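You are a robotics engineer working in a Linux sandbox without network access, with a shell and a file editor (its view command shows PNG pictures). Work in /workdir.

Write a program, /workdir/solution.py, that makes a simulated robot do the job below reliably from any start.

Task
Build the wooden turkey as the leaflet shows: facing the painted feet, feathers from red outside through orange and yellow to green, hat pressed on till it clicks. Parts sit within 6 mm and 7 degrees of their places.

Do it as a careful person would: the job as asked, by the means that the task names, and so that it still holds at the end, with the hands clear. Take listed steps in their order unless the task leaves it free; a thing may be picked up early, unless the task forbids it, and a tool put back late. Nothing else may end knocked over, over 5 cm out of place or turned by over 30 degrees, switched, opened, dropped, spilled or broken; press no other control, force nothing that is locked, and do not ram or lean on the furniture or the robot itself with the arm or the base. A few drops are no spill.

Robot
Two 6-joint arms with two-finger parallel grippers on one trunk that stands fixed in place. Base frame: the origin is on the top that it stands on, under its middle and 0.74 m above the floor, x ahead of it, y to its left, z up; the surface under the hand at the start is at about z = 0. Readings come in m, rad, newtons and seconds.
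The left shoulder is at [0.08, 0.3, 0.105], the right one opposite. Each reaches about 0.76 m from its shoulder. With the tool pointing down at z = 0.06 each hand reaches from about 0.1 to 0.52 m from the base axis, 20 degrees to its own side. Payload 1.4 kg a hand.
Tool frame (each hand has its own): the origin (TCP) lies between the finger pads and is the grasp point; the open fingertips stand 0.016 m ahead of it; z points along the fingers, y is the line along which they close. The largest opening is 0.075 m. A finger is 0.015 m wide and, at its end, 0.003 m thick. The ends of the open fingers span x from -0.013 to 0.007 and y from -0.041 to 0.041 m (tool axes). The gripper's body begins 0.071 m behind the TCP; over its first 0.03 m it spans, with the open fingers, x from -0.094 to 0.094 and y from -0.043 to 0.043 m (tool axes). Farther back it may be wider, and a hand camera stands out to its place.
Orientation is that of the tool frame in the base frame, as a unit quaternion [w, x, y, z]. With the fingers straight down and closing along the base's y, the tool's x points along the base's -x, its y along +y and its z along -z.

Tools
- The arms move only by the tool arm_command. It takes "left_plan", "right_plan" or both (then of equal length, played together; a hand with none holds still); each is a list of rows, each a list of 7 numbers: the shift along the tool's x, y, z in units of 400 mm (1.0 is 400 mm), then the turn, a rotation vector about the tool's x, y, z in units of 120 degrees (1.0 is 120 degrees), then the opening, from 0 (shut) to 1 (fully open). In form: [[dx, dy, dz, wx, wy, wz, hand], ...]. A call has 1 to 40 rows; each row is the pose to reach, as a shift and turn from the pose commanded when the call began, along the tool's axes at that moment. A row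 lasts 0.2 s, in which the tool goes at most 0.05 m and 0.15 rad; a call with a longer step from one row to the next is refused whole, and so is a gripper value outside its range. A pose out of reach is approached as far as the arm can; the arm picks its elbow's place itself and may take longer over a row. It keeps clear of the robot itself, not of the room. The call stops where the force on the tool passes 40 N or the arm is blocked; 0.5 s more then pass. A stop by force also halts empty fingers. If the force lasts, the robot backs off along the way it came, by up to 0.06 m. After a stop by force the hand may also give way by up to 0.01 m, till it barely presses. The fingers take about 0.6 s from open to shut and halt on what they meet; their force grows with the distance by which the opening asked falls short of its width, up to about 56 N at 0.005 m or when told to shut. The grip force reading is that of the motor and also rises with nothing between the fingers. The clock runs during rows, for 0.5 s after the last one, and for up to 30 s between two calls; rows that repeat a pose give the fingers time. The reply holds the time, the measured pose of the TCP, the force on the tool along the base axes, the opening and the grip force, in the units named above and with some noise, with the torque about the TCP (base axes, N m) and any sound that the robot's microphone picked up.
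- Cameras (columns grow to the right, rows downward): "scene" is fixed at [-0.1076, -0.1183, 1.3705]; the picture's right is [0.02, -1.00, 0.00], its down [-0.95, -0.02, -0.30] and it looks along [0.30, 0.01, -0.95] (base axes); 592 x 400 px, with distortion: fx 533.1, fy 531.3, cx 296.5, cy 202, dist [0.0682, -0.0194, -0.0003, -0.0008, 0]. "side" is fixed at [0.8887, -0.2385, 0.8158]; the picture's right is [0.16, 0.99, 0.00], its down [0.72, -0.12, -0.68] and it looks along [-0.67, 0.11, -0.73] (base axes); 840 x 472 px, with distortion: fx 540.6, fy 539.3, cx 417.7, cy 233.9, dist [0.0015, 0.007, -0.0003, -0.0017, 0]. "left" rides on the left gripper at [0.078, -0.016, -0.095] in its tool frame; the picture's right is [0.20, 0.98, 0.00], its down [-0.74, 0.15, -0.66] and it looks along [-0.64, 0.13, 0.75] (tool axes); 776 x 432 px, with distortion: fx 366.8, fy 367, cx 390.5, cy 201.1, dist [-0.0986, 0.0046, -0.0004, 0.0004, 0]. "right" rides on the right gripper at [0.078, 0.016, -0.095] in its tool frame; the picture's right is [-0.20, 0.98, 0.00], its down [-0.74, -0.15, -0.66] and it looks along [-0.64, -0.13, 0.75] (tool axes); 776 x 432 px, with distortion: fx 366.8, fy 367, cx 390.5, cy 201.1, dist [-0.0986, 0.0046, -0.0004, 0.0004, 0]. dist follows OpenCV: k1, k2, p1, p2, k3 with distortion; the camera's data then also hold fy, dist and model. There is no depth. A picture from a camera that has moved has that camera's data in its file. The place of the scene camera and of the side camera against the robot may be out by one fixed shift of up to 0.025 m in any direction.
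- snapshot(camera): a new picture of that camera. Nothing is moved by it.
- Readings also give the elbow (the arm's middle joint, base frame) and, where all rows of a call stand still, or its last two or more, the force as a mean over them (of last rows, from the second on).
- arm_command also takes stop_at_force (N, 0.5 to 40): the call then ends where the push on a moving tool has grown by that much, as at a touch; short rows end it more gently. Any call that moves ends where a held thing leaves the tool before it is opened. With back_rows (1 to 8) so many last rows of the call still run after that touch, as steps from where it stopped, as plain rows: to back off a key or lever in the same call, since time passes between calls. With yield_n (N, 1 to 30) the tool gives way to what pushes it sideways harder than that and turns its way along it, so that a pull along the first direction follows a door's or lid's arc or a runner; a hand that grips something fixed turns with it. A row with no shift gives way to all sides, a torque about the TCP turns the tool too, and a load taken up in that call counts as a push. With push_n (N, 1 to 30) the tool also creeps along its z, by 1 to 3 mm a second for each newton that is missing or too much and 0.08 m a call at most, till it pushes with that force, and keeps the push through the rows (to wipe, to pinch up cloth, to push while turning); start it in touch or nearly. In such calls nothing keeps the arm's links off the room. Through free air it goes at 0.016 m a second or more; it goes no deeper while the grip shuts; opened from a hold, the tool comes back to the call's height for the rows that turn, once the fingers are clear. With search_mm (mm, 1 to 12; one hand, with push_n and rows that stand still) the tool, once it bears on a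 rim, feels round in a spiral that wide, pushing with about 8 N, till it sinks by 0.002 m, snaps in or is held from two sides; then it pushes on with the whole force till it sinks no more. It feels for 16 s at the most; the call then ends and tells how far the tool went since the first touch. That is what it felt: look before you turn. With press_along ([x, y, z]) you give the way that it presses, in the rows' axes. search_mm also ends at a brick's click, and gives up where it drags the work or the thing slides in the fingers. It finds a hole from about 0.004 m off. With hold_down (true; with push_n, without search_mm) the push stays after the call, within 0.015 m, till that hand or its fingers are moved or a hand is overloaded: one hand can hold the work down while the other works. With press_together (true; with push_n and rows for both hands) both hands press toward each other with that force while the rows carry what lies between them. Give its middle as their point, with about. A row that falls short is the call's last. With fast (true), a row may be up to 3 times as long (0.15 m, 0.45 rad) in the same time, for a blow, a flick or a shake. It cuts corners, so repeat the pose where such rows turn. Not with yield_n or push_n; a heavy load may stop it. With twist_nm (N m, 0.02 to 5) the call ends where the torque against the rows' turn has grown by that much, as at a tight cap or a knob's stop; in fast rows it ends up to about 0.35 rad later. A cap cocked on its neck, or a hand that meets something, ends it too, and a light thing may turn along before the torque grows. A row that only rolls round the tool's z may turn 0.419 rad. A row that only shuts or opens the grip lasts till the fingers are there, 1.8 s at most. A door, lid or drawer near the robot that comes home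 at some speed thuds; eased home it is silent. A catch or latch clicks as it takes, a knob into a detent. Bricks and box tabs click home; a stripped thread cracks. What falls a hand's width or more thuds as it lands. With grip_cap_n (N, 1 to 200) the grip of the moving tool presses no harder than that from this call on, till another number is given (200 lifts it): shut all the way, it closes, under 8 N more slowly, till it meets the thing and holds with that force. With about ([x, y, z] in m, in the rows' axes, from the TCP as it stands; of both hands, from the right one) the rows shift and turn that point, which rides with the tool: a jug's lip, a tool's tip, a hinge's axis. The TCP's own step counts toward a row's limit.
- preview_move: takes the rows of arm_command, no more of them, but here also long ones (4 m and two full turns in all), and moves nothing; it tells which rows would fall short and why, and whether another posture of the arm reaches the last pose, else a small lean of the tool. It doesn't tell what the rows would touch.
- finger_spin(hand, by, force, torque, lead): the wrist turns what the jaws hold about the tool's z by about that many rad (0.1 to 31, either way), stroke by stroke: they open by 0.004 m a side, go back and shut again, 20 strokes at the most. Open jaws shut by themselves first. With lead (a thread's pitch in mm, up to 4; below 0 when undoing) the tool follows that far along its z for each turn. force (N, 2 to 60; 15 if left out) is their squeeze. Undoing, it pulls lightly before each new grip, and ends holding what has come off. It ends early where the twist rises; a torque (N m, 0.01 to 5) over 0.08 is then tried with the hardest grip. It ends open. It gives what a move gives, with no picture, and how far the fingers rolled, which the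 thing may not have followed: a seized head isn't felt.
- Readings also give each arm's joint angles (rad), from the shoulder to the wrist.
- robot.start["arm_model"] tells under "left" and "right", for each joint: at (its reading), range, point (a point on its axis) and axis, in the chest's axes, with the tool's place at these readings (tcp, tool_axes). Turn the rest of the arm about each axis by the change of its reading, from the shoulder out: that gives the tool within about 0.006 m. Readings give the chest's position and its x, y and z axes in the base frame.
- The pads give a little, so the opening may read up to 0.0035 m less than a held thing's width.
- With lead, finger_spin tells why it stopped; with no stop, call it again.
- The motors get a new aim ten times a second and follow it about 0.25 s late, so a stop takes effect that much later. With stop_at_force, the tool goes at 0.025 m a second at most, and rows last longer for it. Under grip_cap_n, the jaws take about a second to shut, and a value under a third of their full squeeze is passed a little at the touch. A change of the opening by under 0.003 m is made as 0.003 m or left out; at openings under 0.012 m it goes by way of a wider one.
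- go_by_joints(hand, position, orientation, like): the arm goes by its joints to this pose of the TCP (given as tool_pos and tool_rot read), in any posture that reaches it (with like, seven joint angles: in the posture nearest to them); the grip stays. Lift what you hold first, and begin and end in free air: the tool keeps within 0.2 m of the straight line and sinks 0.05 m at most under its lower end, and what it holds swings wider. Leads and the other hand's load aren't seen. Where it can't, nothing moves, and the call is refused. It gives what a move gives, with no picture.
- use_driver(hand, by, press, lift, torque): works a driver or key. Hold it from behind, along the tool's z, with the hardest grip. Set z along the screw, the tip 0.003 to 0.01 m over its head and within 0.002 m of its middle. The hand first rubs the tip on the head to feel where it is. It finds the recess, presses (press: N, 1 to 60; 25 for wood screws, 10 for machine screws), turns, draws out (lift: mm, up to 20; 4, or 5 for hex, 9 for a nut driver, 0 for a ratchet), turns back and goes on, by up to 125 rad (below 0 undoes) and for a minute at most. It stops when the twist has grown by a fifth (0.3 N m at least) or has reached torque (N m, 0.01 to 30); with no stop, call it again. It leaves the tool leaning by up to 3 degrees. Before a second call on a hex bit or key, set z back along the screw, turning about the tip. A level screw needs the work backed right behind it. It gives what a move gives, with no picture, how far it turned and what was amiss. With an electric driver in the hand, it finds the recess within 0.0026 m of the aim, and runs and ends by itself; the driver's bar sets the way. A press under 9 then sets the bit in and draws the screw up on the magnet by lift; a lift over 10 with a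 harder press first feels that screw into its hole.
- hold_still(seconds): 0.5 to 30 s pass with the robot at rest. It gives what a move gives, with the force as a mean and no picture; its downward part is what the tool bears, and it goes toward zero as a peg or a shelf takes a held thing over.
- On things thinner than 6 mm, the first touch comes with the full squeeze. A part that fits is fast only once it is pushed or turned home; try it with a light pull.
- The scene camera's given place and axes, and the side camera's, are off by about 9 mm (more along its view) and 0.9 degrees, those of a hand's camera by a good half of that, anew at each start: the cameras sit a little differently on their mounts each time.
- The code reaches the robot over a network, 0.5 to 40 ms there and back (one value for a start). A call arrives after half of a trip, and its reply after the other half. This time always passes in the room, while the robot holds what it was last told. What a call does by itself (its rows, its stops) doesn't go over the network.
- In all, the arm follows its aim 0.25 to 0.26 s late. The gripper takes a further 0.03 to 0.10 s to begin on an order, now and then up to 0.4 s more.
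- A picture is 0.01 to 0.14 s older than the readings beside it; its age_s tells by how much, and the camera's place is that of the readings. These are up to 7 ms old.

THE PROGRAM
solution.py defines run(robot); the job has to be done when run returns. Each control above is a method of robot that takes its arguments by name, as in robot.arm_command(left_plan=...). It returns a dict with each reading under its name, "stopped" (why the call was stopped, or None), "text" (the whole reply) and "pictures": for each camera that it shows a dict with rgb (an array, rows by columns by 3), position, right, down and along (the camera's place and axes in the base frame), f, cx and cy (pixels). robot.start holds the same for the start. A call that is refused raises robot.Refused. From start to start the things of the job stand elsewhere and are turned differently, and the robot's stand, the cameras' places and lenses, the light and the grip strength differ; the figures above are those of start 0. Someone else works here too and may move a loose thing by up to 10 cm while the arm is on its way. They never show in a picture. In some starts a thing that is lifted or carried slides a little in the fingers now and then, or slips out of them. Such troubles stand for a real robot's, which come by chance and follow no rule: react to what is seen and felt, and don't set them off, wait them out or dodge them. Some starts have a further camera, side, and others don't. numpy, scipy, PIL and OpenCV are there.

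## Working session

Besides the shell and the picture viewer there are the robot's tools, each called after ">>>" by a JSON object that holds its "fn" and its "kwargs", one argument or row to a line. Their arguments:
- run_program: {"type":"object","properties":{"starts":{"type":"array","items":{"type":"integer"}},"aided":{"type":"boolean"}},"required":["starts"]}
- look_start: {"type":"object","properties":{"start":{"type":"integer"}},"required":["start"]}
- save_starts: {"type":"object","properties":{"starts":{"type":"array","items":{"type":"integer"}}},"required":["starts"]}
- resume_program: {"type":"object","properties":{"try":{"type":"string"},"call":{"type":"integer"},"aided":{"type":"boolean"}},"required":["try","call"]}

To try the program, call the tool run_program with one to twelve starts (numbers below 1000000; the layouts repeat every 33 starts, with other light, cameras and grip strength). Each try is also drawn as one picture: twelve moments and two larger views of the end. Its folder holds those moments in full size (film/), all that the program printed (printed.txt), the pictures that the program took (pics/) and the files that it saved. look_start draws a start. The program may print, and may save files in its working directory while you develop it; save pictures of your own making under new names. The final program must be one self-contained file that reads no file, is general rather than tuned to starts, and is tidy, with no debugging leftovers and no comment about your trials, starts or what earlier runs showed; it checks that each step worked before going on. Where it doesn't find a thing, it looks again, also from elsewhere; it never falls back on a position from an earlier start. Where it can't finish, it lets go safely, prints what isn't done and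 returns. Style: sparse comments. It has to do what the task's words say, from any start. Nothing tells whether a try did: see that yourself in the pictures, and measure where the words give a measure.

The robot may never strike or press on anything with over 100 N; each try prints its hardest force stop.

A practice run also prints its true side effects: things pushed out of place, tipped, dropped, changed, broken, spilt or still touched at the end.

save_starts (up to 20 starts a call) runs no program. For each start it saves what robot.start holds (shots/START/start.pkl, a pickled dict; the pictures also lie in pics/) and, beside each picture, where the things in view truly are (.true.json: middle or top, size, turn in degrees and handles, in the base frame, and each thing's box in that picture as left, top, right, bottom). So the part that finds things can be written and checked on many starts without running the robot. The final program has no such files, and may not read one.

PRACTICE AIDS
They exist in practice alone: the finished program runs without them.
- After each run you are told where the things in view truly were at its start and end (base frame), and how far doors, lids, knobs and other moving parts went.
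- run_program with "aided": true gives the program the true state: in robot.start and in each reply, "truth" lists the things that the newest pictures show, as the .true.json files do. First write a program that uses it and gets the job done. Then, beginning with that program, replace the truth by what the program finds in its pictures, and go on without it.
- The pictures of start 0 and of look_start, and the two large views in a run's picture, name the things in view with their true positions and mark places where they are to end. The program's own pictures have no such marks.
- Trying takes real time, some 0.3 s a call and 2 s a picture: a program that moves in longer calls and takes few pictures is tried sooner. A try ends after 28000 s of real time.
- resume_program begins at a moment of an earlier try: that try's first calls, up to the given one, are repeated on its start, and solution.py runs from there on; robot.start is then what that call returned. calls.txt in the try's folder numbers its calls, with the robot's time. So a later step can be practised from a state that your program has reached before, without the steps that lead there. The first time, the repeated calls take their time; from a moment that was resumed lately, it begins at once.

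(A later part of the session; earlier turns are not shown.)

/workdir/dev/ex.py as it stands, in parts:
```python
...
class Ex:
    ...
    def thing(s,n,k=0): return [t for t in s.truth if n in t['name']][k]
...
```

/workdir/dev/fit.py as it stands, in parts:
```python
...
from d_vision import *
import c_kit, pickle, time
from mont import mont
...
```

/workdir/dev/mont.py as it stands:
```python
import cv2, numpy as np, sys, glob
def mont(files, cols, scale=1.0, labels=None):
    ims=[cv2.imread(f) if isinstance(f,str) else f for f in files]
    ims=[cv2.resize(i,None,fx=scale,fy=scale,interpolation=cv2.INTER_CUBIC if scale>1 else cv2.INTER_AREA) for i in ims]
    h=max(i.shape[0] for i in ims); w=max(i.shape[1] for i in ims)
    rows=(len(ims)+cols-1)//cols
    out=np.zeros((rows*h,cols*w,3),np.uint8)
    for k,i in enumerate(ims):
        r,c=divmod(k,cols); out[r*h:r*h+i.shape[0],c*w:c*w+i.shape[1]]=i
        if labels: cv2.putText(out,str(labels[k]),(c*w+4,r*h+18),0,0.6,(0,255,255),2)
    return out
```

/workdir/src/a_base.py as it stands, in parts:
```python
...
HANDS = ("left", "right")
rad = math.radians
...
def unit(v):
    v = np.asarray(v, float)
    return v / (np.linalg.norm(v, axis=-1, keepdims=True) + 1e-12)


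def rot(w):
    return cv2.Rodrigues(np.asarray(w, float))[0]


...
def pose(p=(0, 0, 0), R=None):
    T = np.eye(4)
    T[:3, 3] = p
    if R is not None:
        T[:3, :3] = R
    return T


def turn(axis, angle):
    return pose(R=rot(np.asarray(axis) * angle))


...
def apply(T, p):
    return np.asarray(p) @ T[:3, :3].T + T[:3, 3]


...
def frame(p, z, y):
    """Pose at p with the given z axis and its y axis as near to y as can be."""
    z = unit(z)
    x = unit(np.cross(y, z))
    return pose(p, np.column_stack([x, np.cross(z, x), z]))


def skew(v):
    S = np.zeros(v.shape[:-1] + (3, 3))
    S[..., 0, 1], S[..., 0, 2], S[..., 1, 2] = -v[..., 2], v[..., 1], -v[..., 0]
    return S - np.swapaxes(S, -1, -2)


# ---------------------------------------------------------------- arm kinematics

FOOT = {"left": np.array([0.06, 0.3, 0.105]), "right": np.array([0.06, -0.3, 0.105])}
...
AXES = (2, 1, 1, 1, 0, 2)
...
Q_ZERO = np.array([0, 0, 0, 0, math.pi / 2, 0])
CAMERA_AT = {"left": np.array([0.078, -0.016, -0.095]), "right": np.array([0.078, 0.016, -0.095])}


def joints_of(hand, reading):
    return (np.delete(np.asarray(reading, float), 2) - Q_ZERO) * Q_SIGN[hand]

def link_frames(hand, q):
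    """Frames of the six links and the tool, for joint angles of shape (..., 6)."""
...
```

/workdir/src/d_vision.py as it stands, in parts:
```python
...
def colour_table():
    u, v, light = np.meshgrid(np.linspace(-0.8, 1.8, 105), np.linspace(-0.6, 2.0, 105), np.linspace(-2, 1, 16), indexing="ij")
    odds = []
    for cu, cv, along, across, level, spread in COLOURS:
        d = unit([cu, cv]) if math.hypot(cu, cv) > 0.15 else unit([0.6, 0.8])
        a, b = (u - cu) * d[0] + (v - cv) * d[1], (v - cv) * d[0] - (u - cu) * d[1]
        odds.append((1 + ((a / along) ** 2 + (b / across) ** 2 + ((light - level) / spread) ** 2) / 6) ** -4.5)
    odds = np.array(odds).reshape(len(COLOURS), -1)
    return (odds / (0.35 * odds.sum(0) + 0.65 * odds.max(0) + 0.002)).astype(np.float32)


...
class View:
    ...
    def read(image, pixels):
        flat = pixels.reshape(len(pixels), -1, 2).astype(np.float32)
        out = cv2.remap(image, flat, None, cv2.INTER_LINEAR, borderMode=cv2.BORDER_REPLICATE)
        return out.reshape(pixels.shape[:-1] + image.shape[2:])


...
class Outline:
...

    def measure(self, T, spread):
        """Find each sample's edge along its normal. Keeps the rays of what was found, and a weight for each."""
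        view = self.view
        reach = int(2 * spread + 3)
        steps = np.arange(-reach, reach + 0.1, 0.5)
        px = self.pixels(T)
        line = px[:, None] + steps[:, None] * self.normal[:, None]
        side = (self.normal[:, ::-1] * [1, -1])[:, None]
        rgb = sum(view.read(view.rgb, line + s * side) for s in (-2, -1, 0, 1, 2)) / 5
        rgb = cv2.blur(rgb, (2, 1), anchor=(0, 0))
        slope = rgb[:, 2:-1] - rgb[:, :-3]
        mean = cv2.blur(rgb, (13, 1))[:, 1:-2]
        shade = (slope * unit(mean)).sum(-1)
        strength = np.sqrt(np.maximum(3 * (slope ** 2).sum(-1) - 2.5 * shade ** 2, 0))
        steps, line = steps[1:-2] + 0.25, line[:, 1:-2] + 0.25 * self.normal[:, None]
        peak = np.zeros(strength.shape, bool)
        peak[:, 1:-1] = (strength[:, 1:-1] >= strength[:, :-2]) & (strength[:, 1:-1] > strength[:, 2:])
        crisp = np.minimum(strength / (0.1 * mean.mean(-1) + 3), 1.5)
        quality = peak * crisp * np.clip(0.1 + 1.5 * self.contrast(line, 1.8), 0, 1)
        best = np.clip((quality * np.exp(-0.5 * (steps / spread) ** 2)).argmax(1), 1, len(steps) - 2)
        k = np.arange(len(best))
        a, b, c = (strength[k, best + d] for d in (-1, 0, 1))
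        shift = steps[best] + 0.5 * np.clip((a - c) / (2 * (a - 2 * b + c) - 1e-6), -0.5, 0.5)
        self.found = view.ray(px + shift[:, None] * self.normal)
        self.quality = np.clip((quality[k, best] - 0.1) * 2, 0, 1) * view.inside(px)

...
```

View /workdir/dev/a.png

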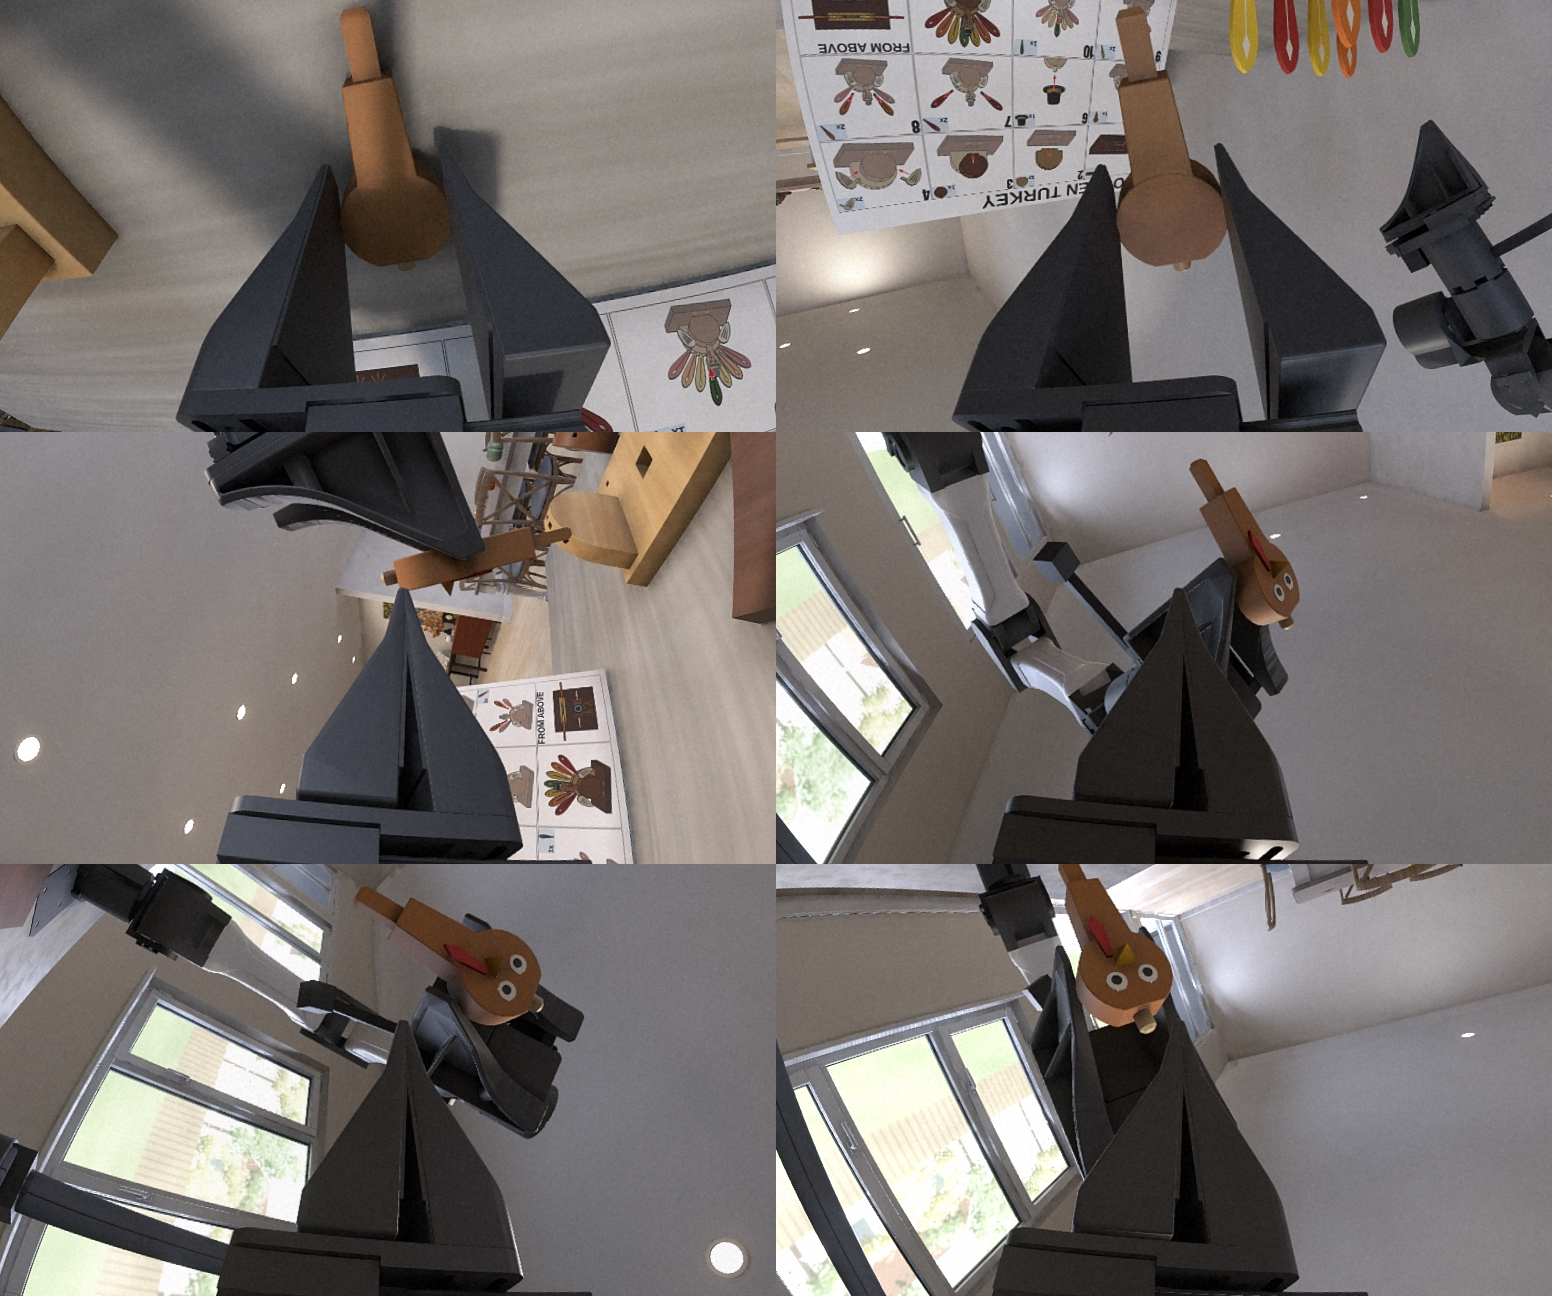

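```bash
cd /workdir; cp src/c_kit.py dev/old_kit.py; sed -i 's/^import c_kit, pickle, time/import pickle, time/' dev/fit.py
python - <<'E'
import re
s=open('src/a_base.py').read()
s=s.replace('''# ---------------------------------------------------------------- arm kinematics
''','''def adjoint(T):
    """Turns a step in the axes of T into a step in the axes that T is given in."""
    A = np.zeros((6, 6))
    A[:3, :3] = A[3:, 3:] = T[:3, :3]
    A[:3, 3:] = skew(T[:3, 3]) @ T[:3, :3]
    return A


def root(S):
    sizes, axes = np.linalg.eigh(S)
    return axes * np.sqrt(np.maximum(sizes, 1e-14))


def spread(mm, degrees):
    """Covariance of a step, from its deviations along and about the three axes."""
    return np.diag(np.concatenate([np.ones(3) * mm / 1000, np.radians(np.ones(3) * degrees)]) ** 2)


# ---------------------------------------------------------------- arm kinematics
''')
s=s.replace('''CAMERA_AT = {"left": np.array([0.078, -0.016, -0.095]), "right": np.array([0.078, 0.016, -0.095])}
''','''CAMERA_AT = {"left": np.array([0.078, -0.016, -0.095]), "right": np.array([0.078, 0.016, -0.095])}
MASSES = ((1, (0, 0, 0.13), 1.3), (2, (-0.055, 0, 0.125), 0.9), (3, (-0.04, 0, 0.06), 0.45),
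          (4, (0, 0, 0.03), 0.38), (5, (0.005, 0, 0.09), 0.6))
OPENING = 0.075
''')
s+='''

def joint_twists(frames):
    """The step of the tool, in base axes, per radian of each joint (6 x 6)."""
    axes = frames[range(6), :3, AXES]
    return np.hstack([np.cross(frames[:6, :3, 3], axes), axes]).T


def gravity_torques(frames, load=0.0):
    twists, torques = joint_twists(frames), np.zeros(6)
    for link, point, mass in MASSES + ((6, (0, 0, 0), load),):
        force = -9.81 * mass * Z
        wrench = np.concatenate([force, np.cross(apply(frames[link], point), force)])
        torques[:link + 1] += (wrench @ twists)[:link + 1]
    return torques
'''
open('src/a_base.py','w').write(s)
s=open('src/d_vision.py').read()
s=s.replace('spread, ','blur, ').replace('/ spread)','/ blur)').replace('T, spread)','T, blur)').replace('2 * spread','2 * blur')
s=s.replace('level, spread in','level, shading in').replace('(light - level) / blur','(light - level) / shading')
open('src/d_vision.py','w').write(s)
E
grep -n "spread" src/d_vision.py
cat > src/b_shapes.py <<'E'
from a_base import *
from scipy.spatial import ConvexHull

# ---------------------------------------------------------------- shapes

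PAINTS = ("grey", "black", "stand", "pine", "body", "head", "wing", "red", "orange", "yellow", "green", "paper")
SHARP, SMOOTH, MARK = range(3)


class Solid:
    """A convex piece of a thing."""

    def __init__(self, points, paint):
        self.hull = hull = ConvexHull(points)
        self.corners = hull.points[hull.vertices]
        _, first, self.faces = np.unique(hull.equations.round(5) + 0.0, axis=0, return_index=True, return_inverse=True)
        self.normals, self.offsets = hull.equations[first, :3], hull.equations[first, 3]
        self.paint = PAINTS.index(paint)
        self.middle = (self.corners.min(0) + self.corners.max(0)) / 2
        self.half = self.corners.max(0) - self.middle
        self.radius = np.linalg.norm(self.corners - self.middle, axis=1).max()

    def edges(self):
        for i, (simplex, others) in enumerate(zip(self.hull.simplices, self.hull.neighbors)):
            for k, j in enumerate(others):
                if j > i and self.faces[i] != self.faces[j]:
                    yield *self.hull.points[np.delete(simplex, k)], self.faces[i], self.faces[j]

    def across(self, face, a, b):
        """The way from the edge a-b over the given face to its far side."""
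        on = self.corners[np.abs(self.corners @ self.normals[face] + self.offsets[face]) < 2e-5]
        side = np.cross(self.normals[face], unit(b - a))
        reach = (on - a) @ side
        return side * reach[np.abs(reach).argmax()]

    def skin(self, spacing):
        """Points about so far apart on the surface, corners and edges first."""
        triangles = self.hull.points[self.hull.simplices]
        count = int(4 * self.radius / spacing) + 2
        a, b = (g.ravel() for g in np.meshgrid(*[np.linspace(0, 1, count)] * 2))
        mix = np.column_stack([a, b, 1 - a - b])[a + b < 1.0001]
        rims = [np.linspace(p, q, count) for p, q, f, g in self.edges() if self.normals[f] @ self.normals[g] < 0.8]
        pool, chosen = np.concatenate([self.corners, *rims, (mix @ triangles).reshape(-1, 3)]), []
        while len(pool):
            chosen.append(pool[0])
            near = spacing * (0.4 if len(chosen) < min(len(self.corners), 10) else 0.9)
            pool = pool[((pool - pool[0]) ** 2).sum(1) > near ** 2]
        return np.array(chosen)

    def distance(self, points, cap):
        """At most the points' distances from the solid (below 0 inside); rough beyond cap."""
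        out = np.abs(points - self.middle) - self.half
        out = np.sqrt((np.maximum(out, 0) ** 2).sum(-1))
        near = out < cap
        planes = (points[near] @ self.normals.T + self.offsets).max(-1)
        out[near] = np.where(planes < 0, planes, np.maximum(planes, out[near]))
        return out


class Shape:
    """Convex solids (given in mm), with sample points on the edges that a camera can see."""

    def __init__(self):
        self.solids, self.rows, self.bare = [], [], []

    def edge(self, a, b, n1, n2, w1, w2, kind, paint, tone=0):
        count = max(1, round(np.linalg.norm(b - a) / 0.001))
        points = a + (np.arange(count)[:, None] + 0.5) / count * (b - a)
        rest = np.concatenate([(b - a) / count, n1, n2, w1, w2, [kind, paint, tone, len(self.solids) - 1]])
        self.rows.append(np.hstack([points, np.tile(rest, (count, 1))]))

    def add(self, points, paint="black", seen=True):
        solid = Solid(np.asarray(points, float) / 1000, paint)
        self.solids.append(solid)
        for a, b, f1, f2 in solid.edges() if seen else ():
            n1, n2 = solid.normals[f1], solid.normals[f2]
            self.edge(a, b, n1, n2, solid.across(f1, a, b), solid.across(f2, a, b),
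                      SHARP if n1 @ n2 < 0.5 else SMOOTH, solid.paint)
        return self

    def mark(self, T, outline, tone, width=None):
        """A darker (tone -1) or lighter (+1) patch in the x-y plane of T."""
        points = apply(T, np.column_stack([np.asarray(outline) / 1000, np.zeros(len(outline))]))
        for a, b in zip(points, np.roll(points, -1, 0)):
            side = np.cross(T[:3, 2], unit(b - a))
            reach = (points - a) @ side
            reach = reach[np.abs(reach).argmax()]
            inward = side * (reach if width is None else math.copysign(width / 1000, reach))
            self.edge(a, b, T[:3, 2], T[:3, 2], inward, inward, MARK, self.solids[0].paint, tone)
        return self

    def done(self, spacing=None):
        rows = np.concatenate([np.zeros((0, 22))] + self.rows)
        for i, solid in enumerate(self.solids):
            buried = (solid.distance(rows[:, :3], 0.01) < 2e-4) & (rows[:, 21] != i) & (rows[:, 18] != MARK)
            for n in (rows[:, 6:9], rows[:, 9:12]) if buried.any() else ():
                keep = ~(buried & (solid.distance(rows[:, :3] + n * 3e-4, 0.01) < 1e-4))
                rows[~keep, 18] = -1
        rows = rows[rows[:, 18] >= 0]
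        self.points, self.tangent, self.n1, self.n2, self.w1, self.w2 = np.split(rows[:, :18], 6, axis=1)
        self.kind, self.paint, self.tone = rows[:, 18:21].astype(int).T
        self.rank = np.arange(len(rows)) * 0.6180339887 % 1
        self.corners = np.concatenate([s.corners for s in self.solids])
        self.middle = (self.corners.min(0) + self.corners.max(0)) / 2
        self.half = self.corners.max(0) - self.middle
        self.radius = np.linalg.norm(self.corners - self.middle, axis=1).max()
        if spacing:
            self.probes = np.concatenate([s.skin(spacing / 1000) for s in self.solids])
        self.rows = None
        return self

    def distance(self, points, cap=0.05):
        return np.minimum.reduce([s.distance(points, cap) for s in self.solids])


def lump(*solids, spacing=None, paint="black"):
    """A shape that hides and blocks, but is not looked for."""
    shape = Shape()
    for points in solids:
        shape.add(points, paint, seen=False)
    return shape.done(spacing)


def box(x, y, z):
    return [(a, b, c) for a in x for b in y for c in z]


def plate(outline, thickness):
    return [(x, y, z) for x, z in outline for y in (-thickness / 2, thickness / 2)]


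def mirrored(half):
    return list(half) + [(-x, z) for x, z in half[::-1] if x]


def arc(radius, height, start, end, count):
    return [(radius * math.sin(a), height + radius * math.cos(a)) for a in np.radians(np.linspace(start, end, count))]


def drum(*rings, count=32, x=0):
    turns = np.linspace(0, 2 * math.pi, count, endpoint=False)
    return [(x + r * math.cos(a), r * math.sin(a), z) for r, z in rings for a in turns]


def tenon(width, depth, length, chamfer=1):
    w, d = width / 2, depth / 2
    return box((-w, w), (-d, d), (0, chamfer - length)) + box((chamfer - w, w - chamfer), (chamfer - d, d - chamfer), [-length])


def oblong(width, depth):
    return mirrored([(width / 2, -depth / 2), (width / 2, depth / 2)])


def stroke(a, b, width):
    a, b = np.array(a, float), np.array(b, float)
    n = unit([a[1] - b[1], b[0] - a[0]]) * width / 2
    return [a + n, b + n, b - n, a - n]


def at(x, y, z, lean=0):
    """A frame at a place in mm, leaning by so many degrees toward +x."""
    return pose(np.array([x, y, z]) / 1000, rot(Y * rad(lean)))


def face(y):
    """The frame of a plate's face: its x and y are the plate's x and z."""
    return pose([0, y / 1000, 0], np.column_stack([X, Z, Y * np.sign(y)]))
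E
cat > src/c_kit.py <<'E'
from b_shapes import *

# ---------------------------------------------------------------- the robot's shapes

def finger_pieces(side):
    """One finger from its tip to its root, with its gripping face in the plane y = 0."""
    stations = [(15.4, 5.8, -7.3, 2.6, 2.6, 0.3), (-3, 6.8, -21.5, 5.0, 4.5, 0.4), (-14, 7.3, -31, 6.7, 6, 0.6),
                (-43, 7.7, -62, 18.5, 14, 2.5), (-55, 7.5, -95, 24.3, 20, 4), (-67, 7.5, -97, 24.5, 20, 4.5)]
    rings = [[(p, side * t, z), (p, side * c, z), (p - 2 * c - 0.5, 0, z), (m, 0, z), (m, side * u, z)]
             for z, p, m, t, u, c in stations]
    return rings[0] + rings[1] + rings[2], rings[2] + rings[3], rings[3] + rings[4] + rings[5]


def finger_outline(side):
    shape = Shape()
    for points in finger_pieces(side):
        shape.add(points)
    shape.done()
    shape.rank[(shape.points[:, 2] < -0.0645) | (shape.points[:, 0] < -0.04)] = 1e9
    return shape


SIDES = (-1, 1)
FINGERS = {side: [lump(points, spacing=s) for points, s in zip(finger_pieces(side), (4, 7, 11))] for side in SIDES}
FINGER_OUTLINES = {side: finger_outline(side) for side in SIDES}
PALM = lump(box((-95, 6), (-48, 48), (-91, -67)), drum((31, -91), (31, -195), count=10, x=-44), spacing=13)
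CAMERA = {hand: lump(box((-14, 14), (-14, 14), (-20, 10)) + CAMERA_AT[hand] * 1000,
                     box((-20, -14), (-9, 9), (-132, -108)) + (box((-6, 6), (-7, 7), (-18, -4)) + CAMERA_AT[hand] * 1000).tolist(),
                     spacing=10) for hand in HANDS}
LINK_SHAPES = {1: lump(box((-32, 32), (-42, 42), (20, 296)), spacing=28, paint="grey"),
               2: lump(box((-92, -28), (-36, 36), (0, 275)), box((-80, 30), (-42, 42), (-32, 30)), spacing=25, paint="grey"),
               3: lump(box((-98, 32), (-34, 34), (-28, 106)), spacing=18)}
FOOT_SHAPE = lump(box((-45, 55), (-48, 48), (-105, 34)), box((-45, 45), (-105, 105), (-105, -85)))
POLE = lump(drum((55, 0), (55, 90), count=12), box((-45, 35), (-35, 35), (0, 100)) + box((-200, 10), (-35, 35), (700, 900)))


def hand_shapes(hand, tool, width):
    """The gripper's shapes with their poses, the two fingertips first."""
    fingers = {side: tool @ pose([0, side * width / 2, 0]) for side in SIDES}
    return [(FINGERS[side][i], fingers[side]) for i in range(3) for side in SIDES] + [(PALM, tool), (CAMERA[hand], tool)]


def arm_shapes(hand, frames, width):
    return hand_shapes(hand, frames[..., 6, :, :], width) + [(s, frames[..., i, :, :]) for i, s in LINK_SHAPES.items()]


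# ---------------------------------------------------------------- the kit (mm; a part's origin is the root of its tenon)

HALF_TURN = turn(Z, math.pi)
TAIL_SLOT, BODY_SLOT = at(0, 45, 26), at(0, -15, 26)
NECK_SOCKET, HAT_SEAT = at(0, 0, 92), at(0, 0, 70.4)
WING_SOCKETS = [at(0, 0, 42, 55) @ at(0, 0, 50), at(0, 0, 42, -55) @ at(0, 0, 50) @ HALF_TURN]
FAN_SOCKETS = {k: at(0, 0, 35, 16 * k) @ at(0, 0, 65) for k in range(-3, 4)}
FEATHERS = ("red", "orange", "yellow", "green")


def stand_shape():
    s = Shape().add(box((-100, 100), (-80, 80), (0, 26)), "stand")
    s.mark(TAIL_SLOT, oblong(81.2, 17.1), -1).mark(BODY_SLOT, oblong(41.1, 25), -1)
    for x in (-20.8, 20.8):
        for a, b in (((0, -38), (0, -48)), ((0, -56), (0, -73)), ((4.1, -55.5), (13.6, -68.2)), ((-4.1, -55.5), (-13.6, -68.2))):
            s.mark(at(x, 0, 26), stroke(a, b, 2), 1)
    return s.done()


def rack_shape():
    s = Shape().add(box((-115, 115), (-100, 100), (0, 26)), "pine")
    return s.mark(at(0, 0, 26), oblong(41.3, 25.3), -1).mark(at(85, 75, 26), oblong(10.4, 7.1), -1).done()


def tail_shape():
    s = Shape().add(plate([(64.9, 0), (-64.9, 0)] + arc(64.9, 35, -90, 90, 41), 23.9), "pine").add(tenon(80, 16, 14), "pine")
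    for socket in FAN_SOCKETS.values():
        s.mark(socket, oblong(10.1, 7), -1)
    return s.done(7)


def body_shape():
    foot = math.degrees(math.acos(-42 / 49.9))
    s = Shape().add(plate(arc(49.9, 42, -foot, foot, 61), 35.8), "body").add(tenon(40, 24, 14), "body")
    for socket in WING_SOCKETS + [NECK_SOCKET]:
        s.mark(socket, oblong(10.1, 7), -1)
    return s.done(7)


def head_shape():
    top = math.degrees(math.acos(18.4 / 21))
    s = Shape().add(plate(arc(21, 52, top, 360 - top, 31), 15.8), "head").add(plate(mirrored([(7.9, 0), (10.6, 35)]), 15.8), "head")
    s.add(tenon(9, 6, 20.4), "head").add(drum((4, 70.4), (4, 79.5), count=16), "head", seen=False)
    s.add(box((-5, 5), [-7.9], (42, 52)) + [(0, -18, 47)], "yellow", seen=False)
    s.add(box((-3, 3), (-7.9, -9.5), (24, 42)), "red", seen=False)
    for x in (-7.5, 7.5):
        s.mark(face(-7.9), np.array(arc(4.7, 57, 0, 330, 12)) + [x, 0], 1, 2.5)
    return s.done(4)


def wing_shape():
    outline = [(-5.2, 0), (-9.7, 4.7), (-12.8, 8.6), (-11.9, 22.8), (0, 31.8), (20.2, 32.4), (45.8, 24.1), (61.3, 12.4),
               (51.1, 4.8), (30.1, 0)]
    s = Shape().add(plate(outline, 6), "wing").add(tenon(9, 6, 20.7), "wing")
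    for y in (-3, 3):
        for low, high, tip in ((22.9, 25.8, (50, 15.9)), (14.8, 17.7, (55.5, 12.3)), (6.9, 9.7, (60, 8.7))):
            s.mark(face(y), [(3.9, low), (3.9, high), tip], -1, 2)
    return s.done(4)


def feather_shape(paint):
    vane = mirrored([(3.7, 0), (13, 56), (16.3, 82), (16.3, 96.4), (13.2, 110.5), (7.2, 121), (0, 126)])
    s = Shape().add(plate(vane, 5.9), paint).add(tenon(9, 5.9, 16), paint)
    for y in (-2.95, 2.95):
        s.mark(face(y), stroke((0, 15.8), (0, 86.7), 1.9), 1).mark(face(y), mirrored([(0, 86.7), (5, 99.4), (0, 115)]), 1, 4)
    return s.done(5)


def leaflet_shape():
    s = Shape().add([(x, y + d, z) for x in (-210, 210) for y, z in ((-96, 1), (38, 265)) for d in (0, 1.5)], "paper")
    return s.add(box((-200, 200), (-90, 97), [0]) + box((-200, 200), (38, 42), [250]), "grey", seen=False).done()


class Grasp:
    """A pose of the tool on a part, with the part's width there and a cost for how poorly it holds."""

    def __init__(self, point, closing, approach, width, cost):
        self.pose = frame(np.array(point) / 1000, approach, closing)
        self.width, self.cost = width / 1000, cost
        self.opening = min(OPENING, self.width + (0.026 if width < 30 or width > 34 else 0.011))


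def pinches(closing, width, spots, angles, cost=0.0, both=False):
    """Grasps that close along the part's x or y and come in at these angles from its top. spots: x, z and a cost."""
    aside = X if closing is Y else Y
    return [Grasp((x, 0, z), closing * way, -Z * math.cos(a) - aside * math.sin(a), width, cost + extra)
            for x, z, extra in spots for a in np.radians(angles) for way in ((1, -1) if both else (1,))]


def rim_pinches(width, radius, height, depths, angles):
    return [g for a in angles for depth, cost in depths for g in pinches(
        Y, width, [((radius - depth) * math.sin(rad(a)), height + (radius - depth) * math.cos(rad(a)), cost)], [a])]


def lying(shape, R):
    """The shape's pose on a level top when it is turned by R, its middle over the origin."""
    middle = R @ shape.middle
    return pose([-middle[0], -middle[1], -(shape.corners @ R.T)[:, 2].min()], R)


class Kind:
    """What is known beforehand of one sort of thing."""

    def __init__(self, shape, tenon=0, mass=0.01, grasps=(), turns=1, tilts=(0,), wobble=0.3):
        self.shape, self.tenon, self.mass, self.wobble = shape, tenon / 1000, mass, wobble
        self.paint = shape.solids[0].paint
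        self.turns = [turn(Z, 2 * math.pi * k / turns) for k in range(turns)]
        self.rests = [lying(shape, rot(X * rad(t)) if np.isscalar(t) else rot(np.radians(t))) for t in tilts]
        self.grasps = [g for g in grasps if self.fits(g)]

    def fits(self, grasp):
        shapes = hand_shapes("left", grasp.pose, grasp.width + 0.002)[:7]
        return min(self.shape.distance(apply(T, s.probes)).min() - (0.004 if s is PALM else 0) for s, T in shapes) > 0


def around(limit, size=15):
    return np.arange(-limit, limit + 1, size)


def feather_kind(paint):
    grasps = pinches(Y, 6, [(0, 112, 0.25), (0, 96, 0.1), (0, 75, 0)], around(135)) + pinches(Y, 6, [(0, 45, 0.2)], around(135))
    grasps += pinches(X, 32.6, [(0, 89, 0.3)], around(135))
    return Kind(feather_shape(paint), 16, 0.01, grasps, 2, (90,), 1.5)


KINDS = {
    "stand": Kind(stand_shape()),
    "rack": Kind(rack_shape()),
    "quiver": Kind(Shape().add(box((-105, 105), (-65, 65), (0, 22)), "pine").done(), turns=2),
    "leaflet": Kind(leaflet_shape()),
    "tail": Kind(tail_shape(), 14, 0.17, rim_pinches(24, 65, 35, [(28, 0), (12, 0.3)], around(90)), 2, (0, 90)),
    "body": Kind(body_shape(), 14, 0.17, rim_pinches(36, 50, 42, [(26, 0), (12, 0.3)], around(105))
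                 + pinches(X, 40, [(0, -8.5, 1.0)], [-120, -105, -90, 90, 105, 120]), 2, (0, 90), 1.0),
    "wing": Kind(wing_shape(), 20.7, 0.01, pinches(Y, 6, [(4, 21, 0), (18, 20, 0.2), (36, 15, 0.6)], around(165), both=True)
                 + pinches(Z, 32.2, [], []), 1, (90, -90), 1.0),
    "head": Kind(head_shape(), 20.4, 0.02, pinches(X, 42, [(0, 52, 0.1)], around(135), both=True)
                 + pinches(X, 19.5, [(0, 16, 0.2)], around(135), both=True)
                 + pinches(Y, 16, [(0, 69, 0.4), (13, 54, 0.4), (-13, 54, 0.4), (0, 10, 0.3)], around(135), both=True),
                 1, (77.5, -90), 8.0),
    "hat": Kind(Shape().add(drum((22, 0), (22, 3))).add(drum((14.6, 3), (12, 29.7))).done(4), 9, 0.01,
                pinches(Y, 26, [(0, 21, 0)], around(90, 7.5)), 24),
    **{paint: feather_kind(paint) for paint in FEATHERS}}

# Where the holders keep parts.
HOLDS = {
    "rack": [("tail", at(-40, 75, 26)), ("wing", at(30, -75, 26)), ("wing", at(-30, -75, 26) @ HALF_TURN),
             ("body", at(0, 0, 26)), ("head", at(85, 75, 26)), ("head", at(85, 75, 26) @ HALF_TURN)],
    "quiver": [("feather", at(x, y, 21)) for y, xs in ((-45, (-54, 0, 54)), (45, (-81, -27, 27, 81))) for x in xs]}
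E
cd src; time python -c "
from c_kit import *
for n,k in KINDS.items(): print(n,len(k.grasps),len(k.shape.points),len(getattr(k.shape,'probes',[])))
print([len(s.probes) for s,T in arm_shapes('left',link_frames('left',np.zeros(6)),0.07)])"
```

```text
5:# Per paint: log(R/G), log(G/B) against the table's grey, spread along and across that colour, log brightness, its spread.
stand 0 2140 0
rack 0 1990 0
quiver 0 1448 0
leaflet 0 2872 0
tail 26 2506 719
body 31 3194 550
wing 138 1174 325
head 116 1032 548
hat 10 1280 373
red 88 1142 320
orange 88 1142 320
yellow 88 1142 320
green 88 1142 320
[118, 118, 105, 105, 77, 77, 293, 124, 105, 204, 213]
real	0m4.853s
user	0m4.248s
sys	0m0.783s
```

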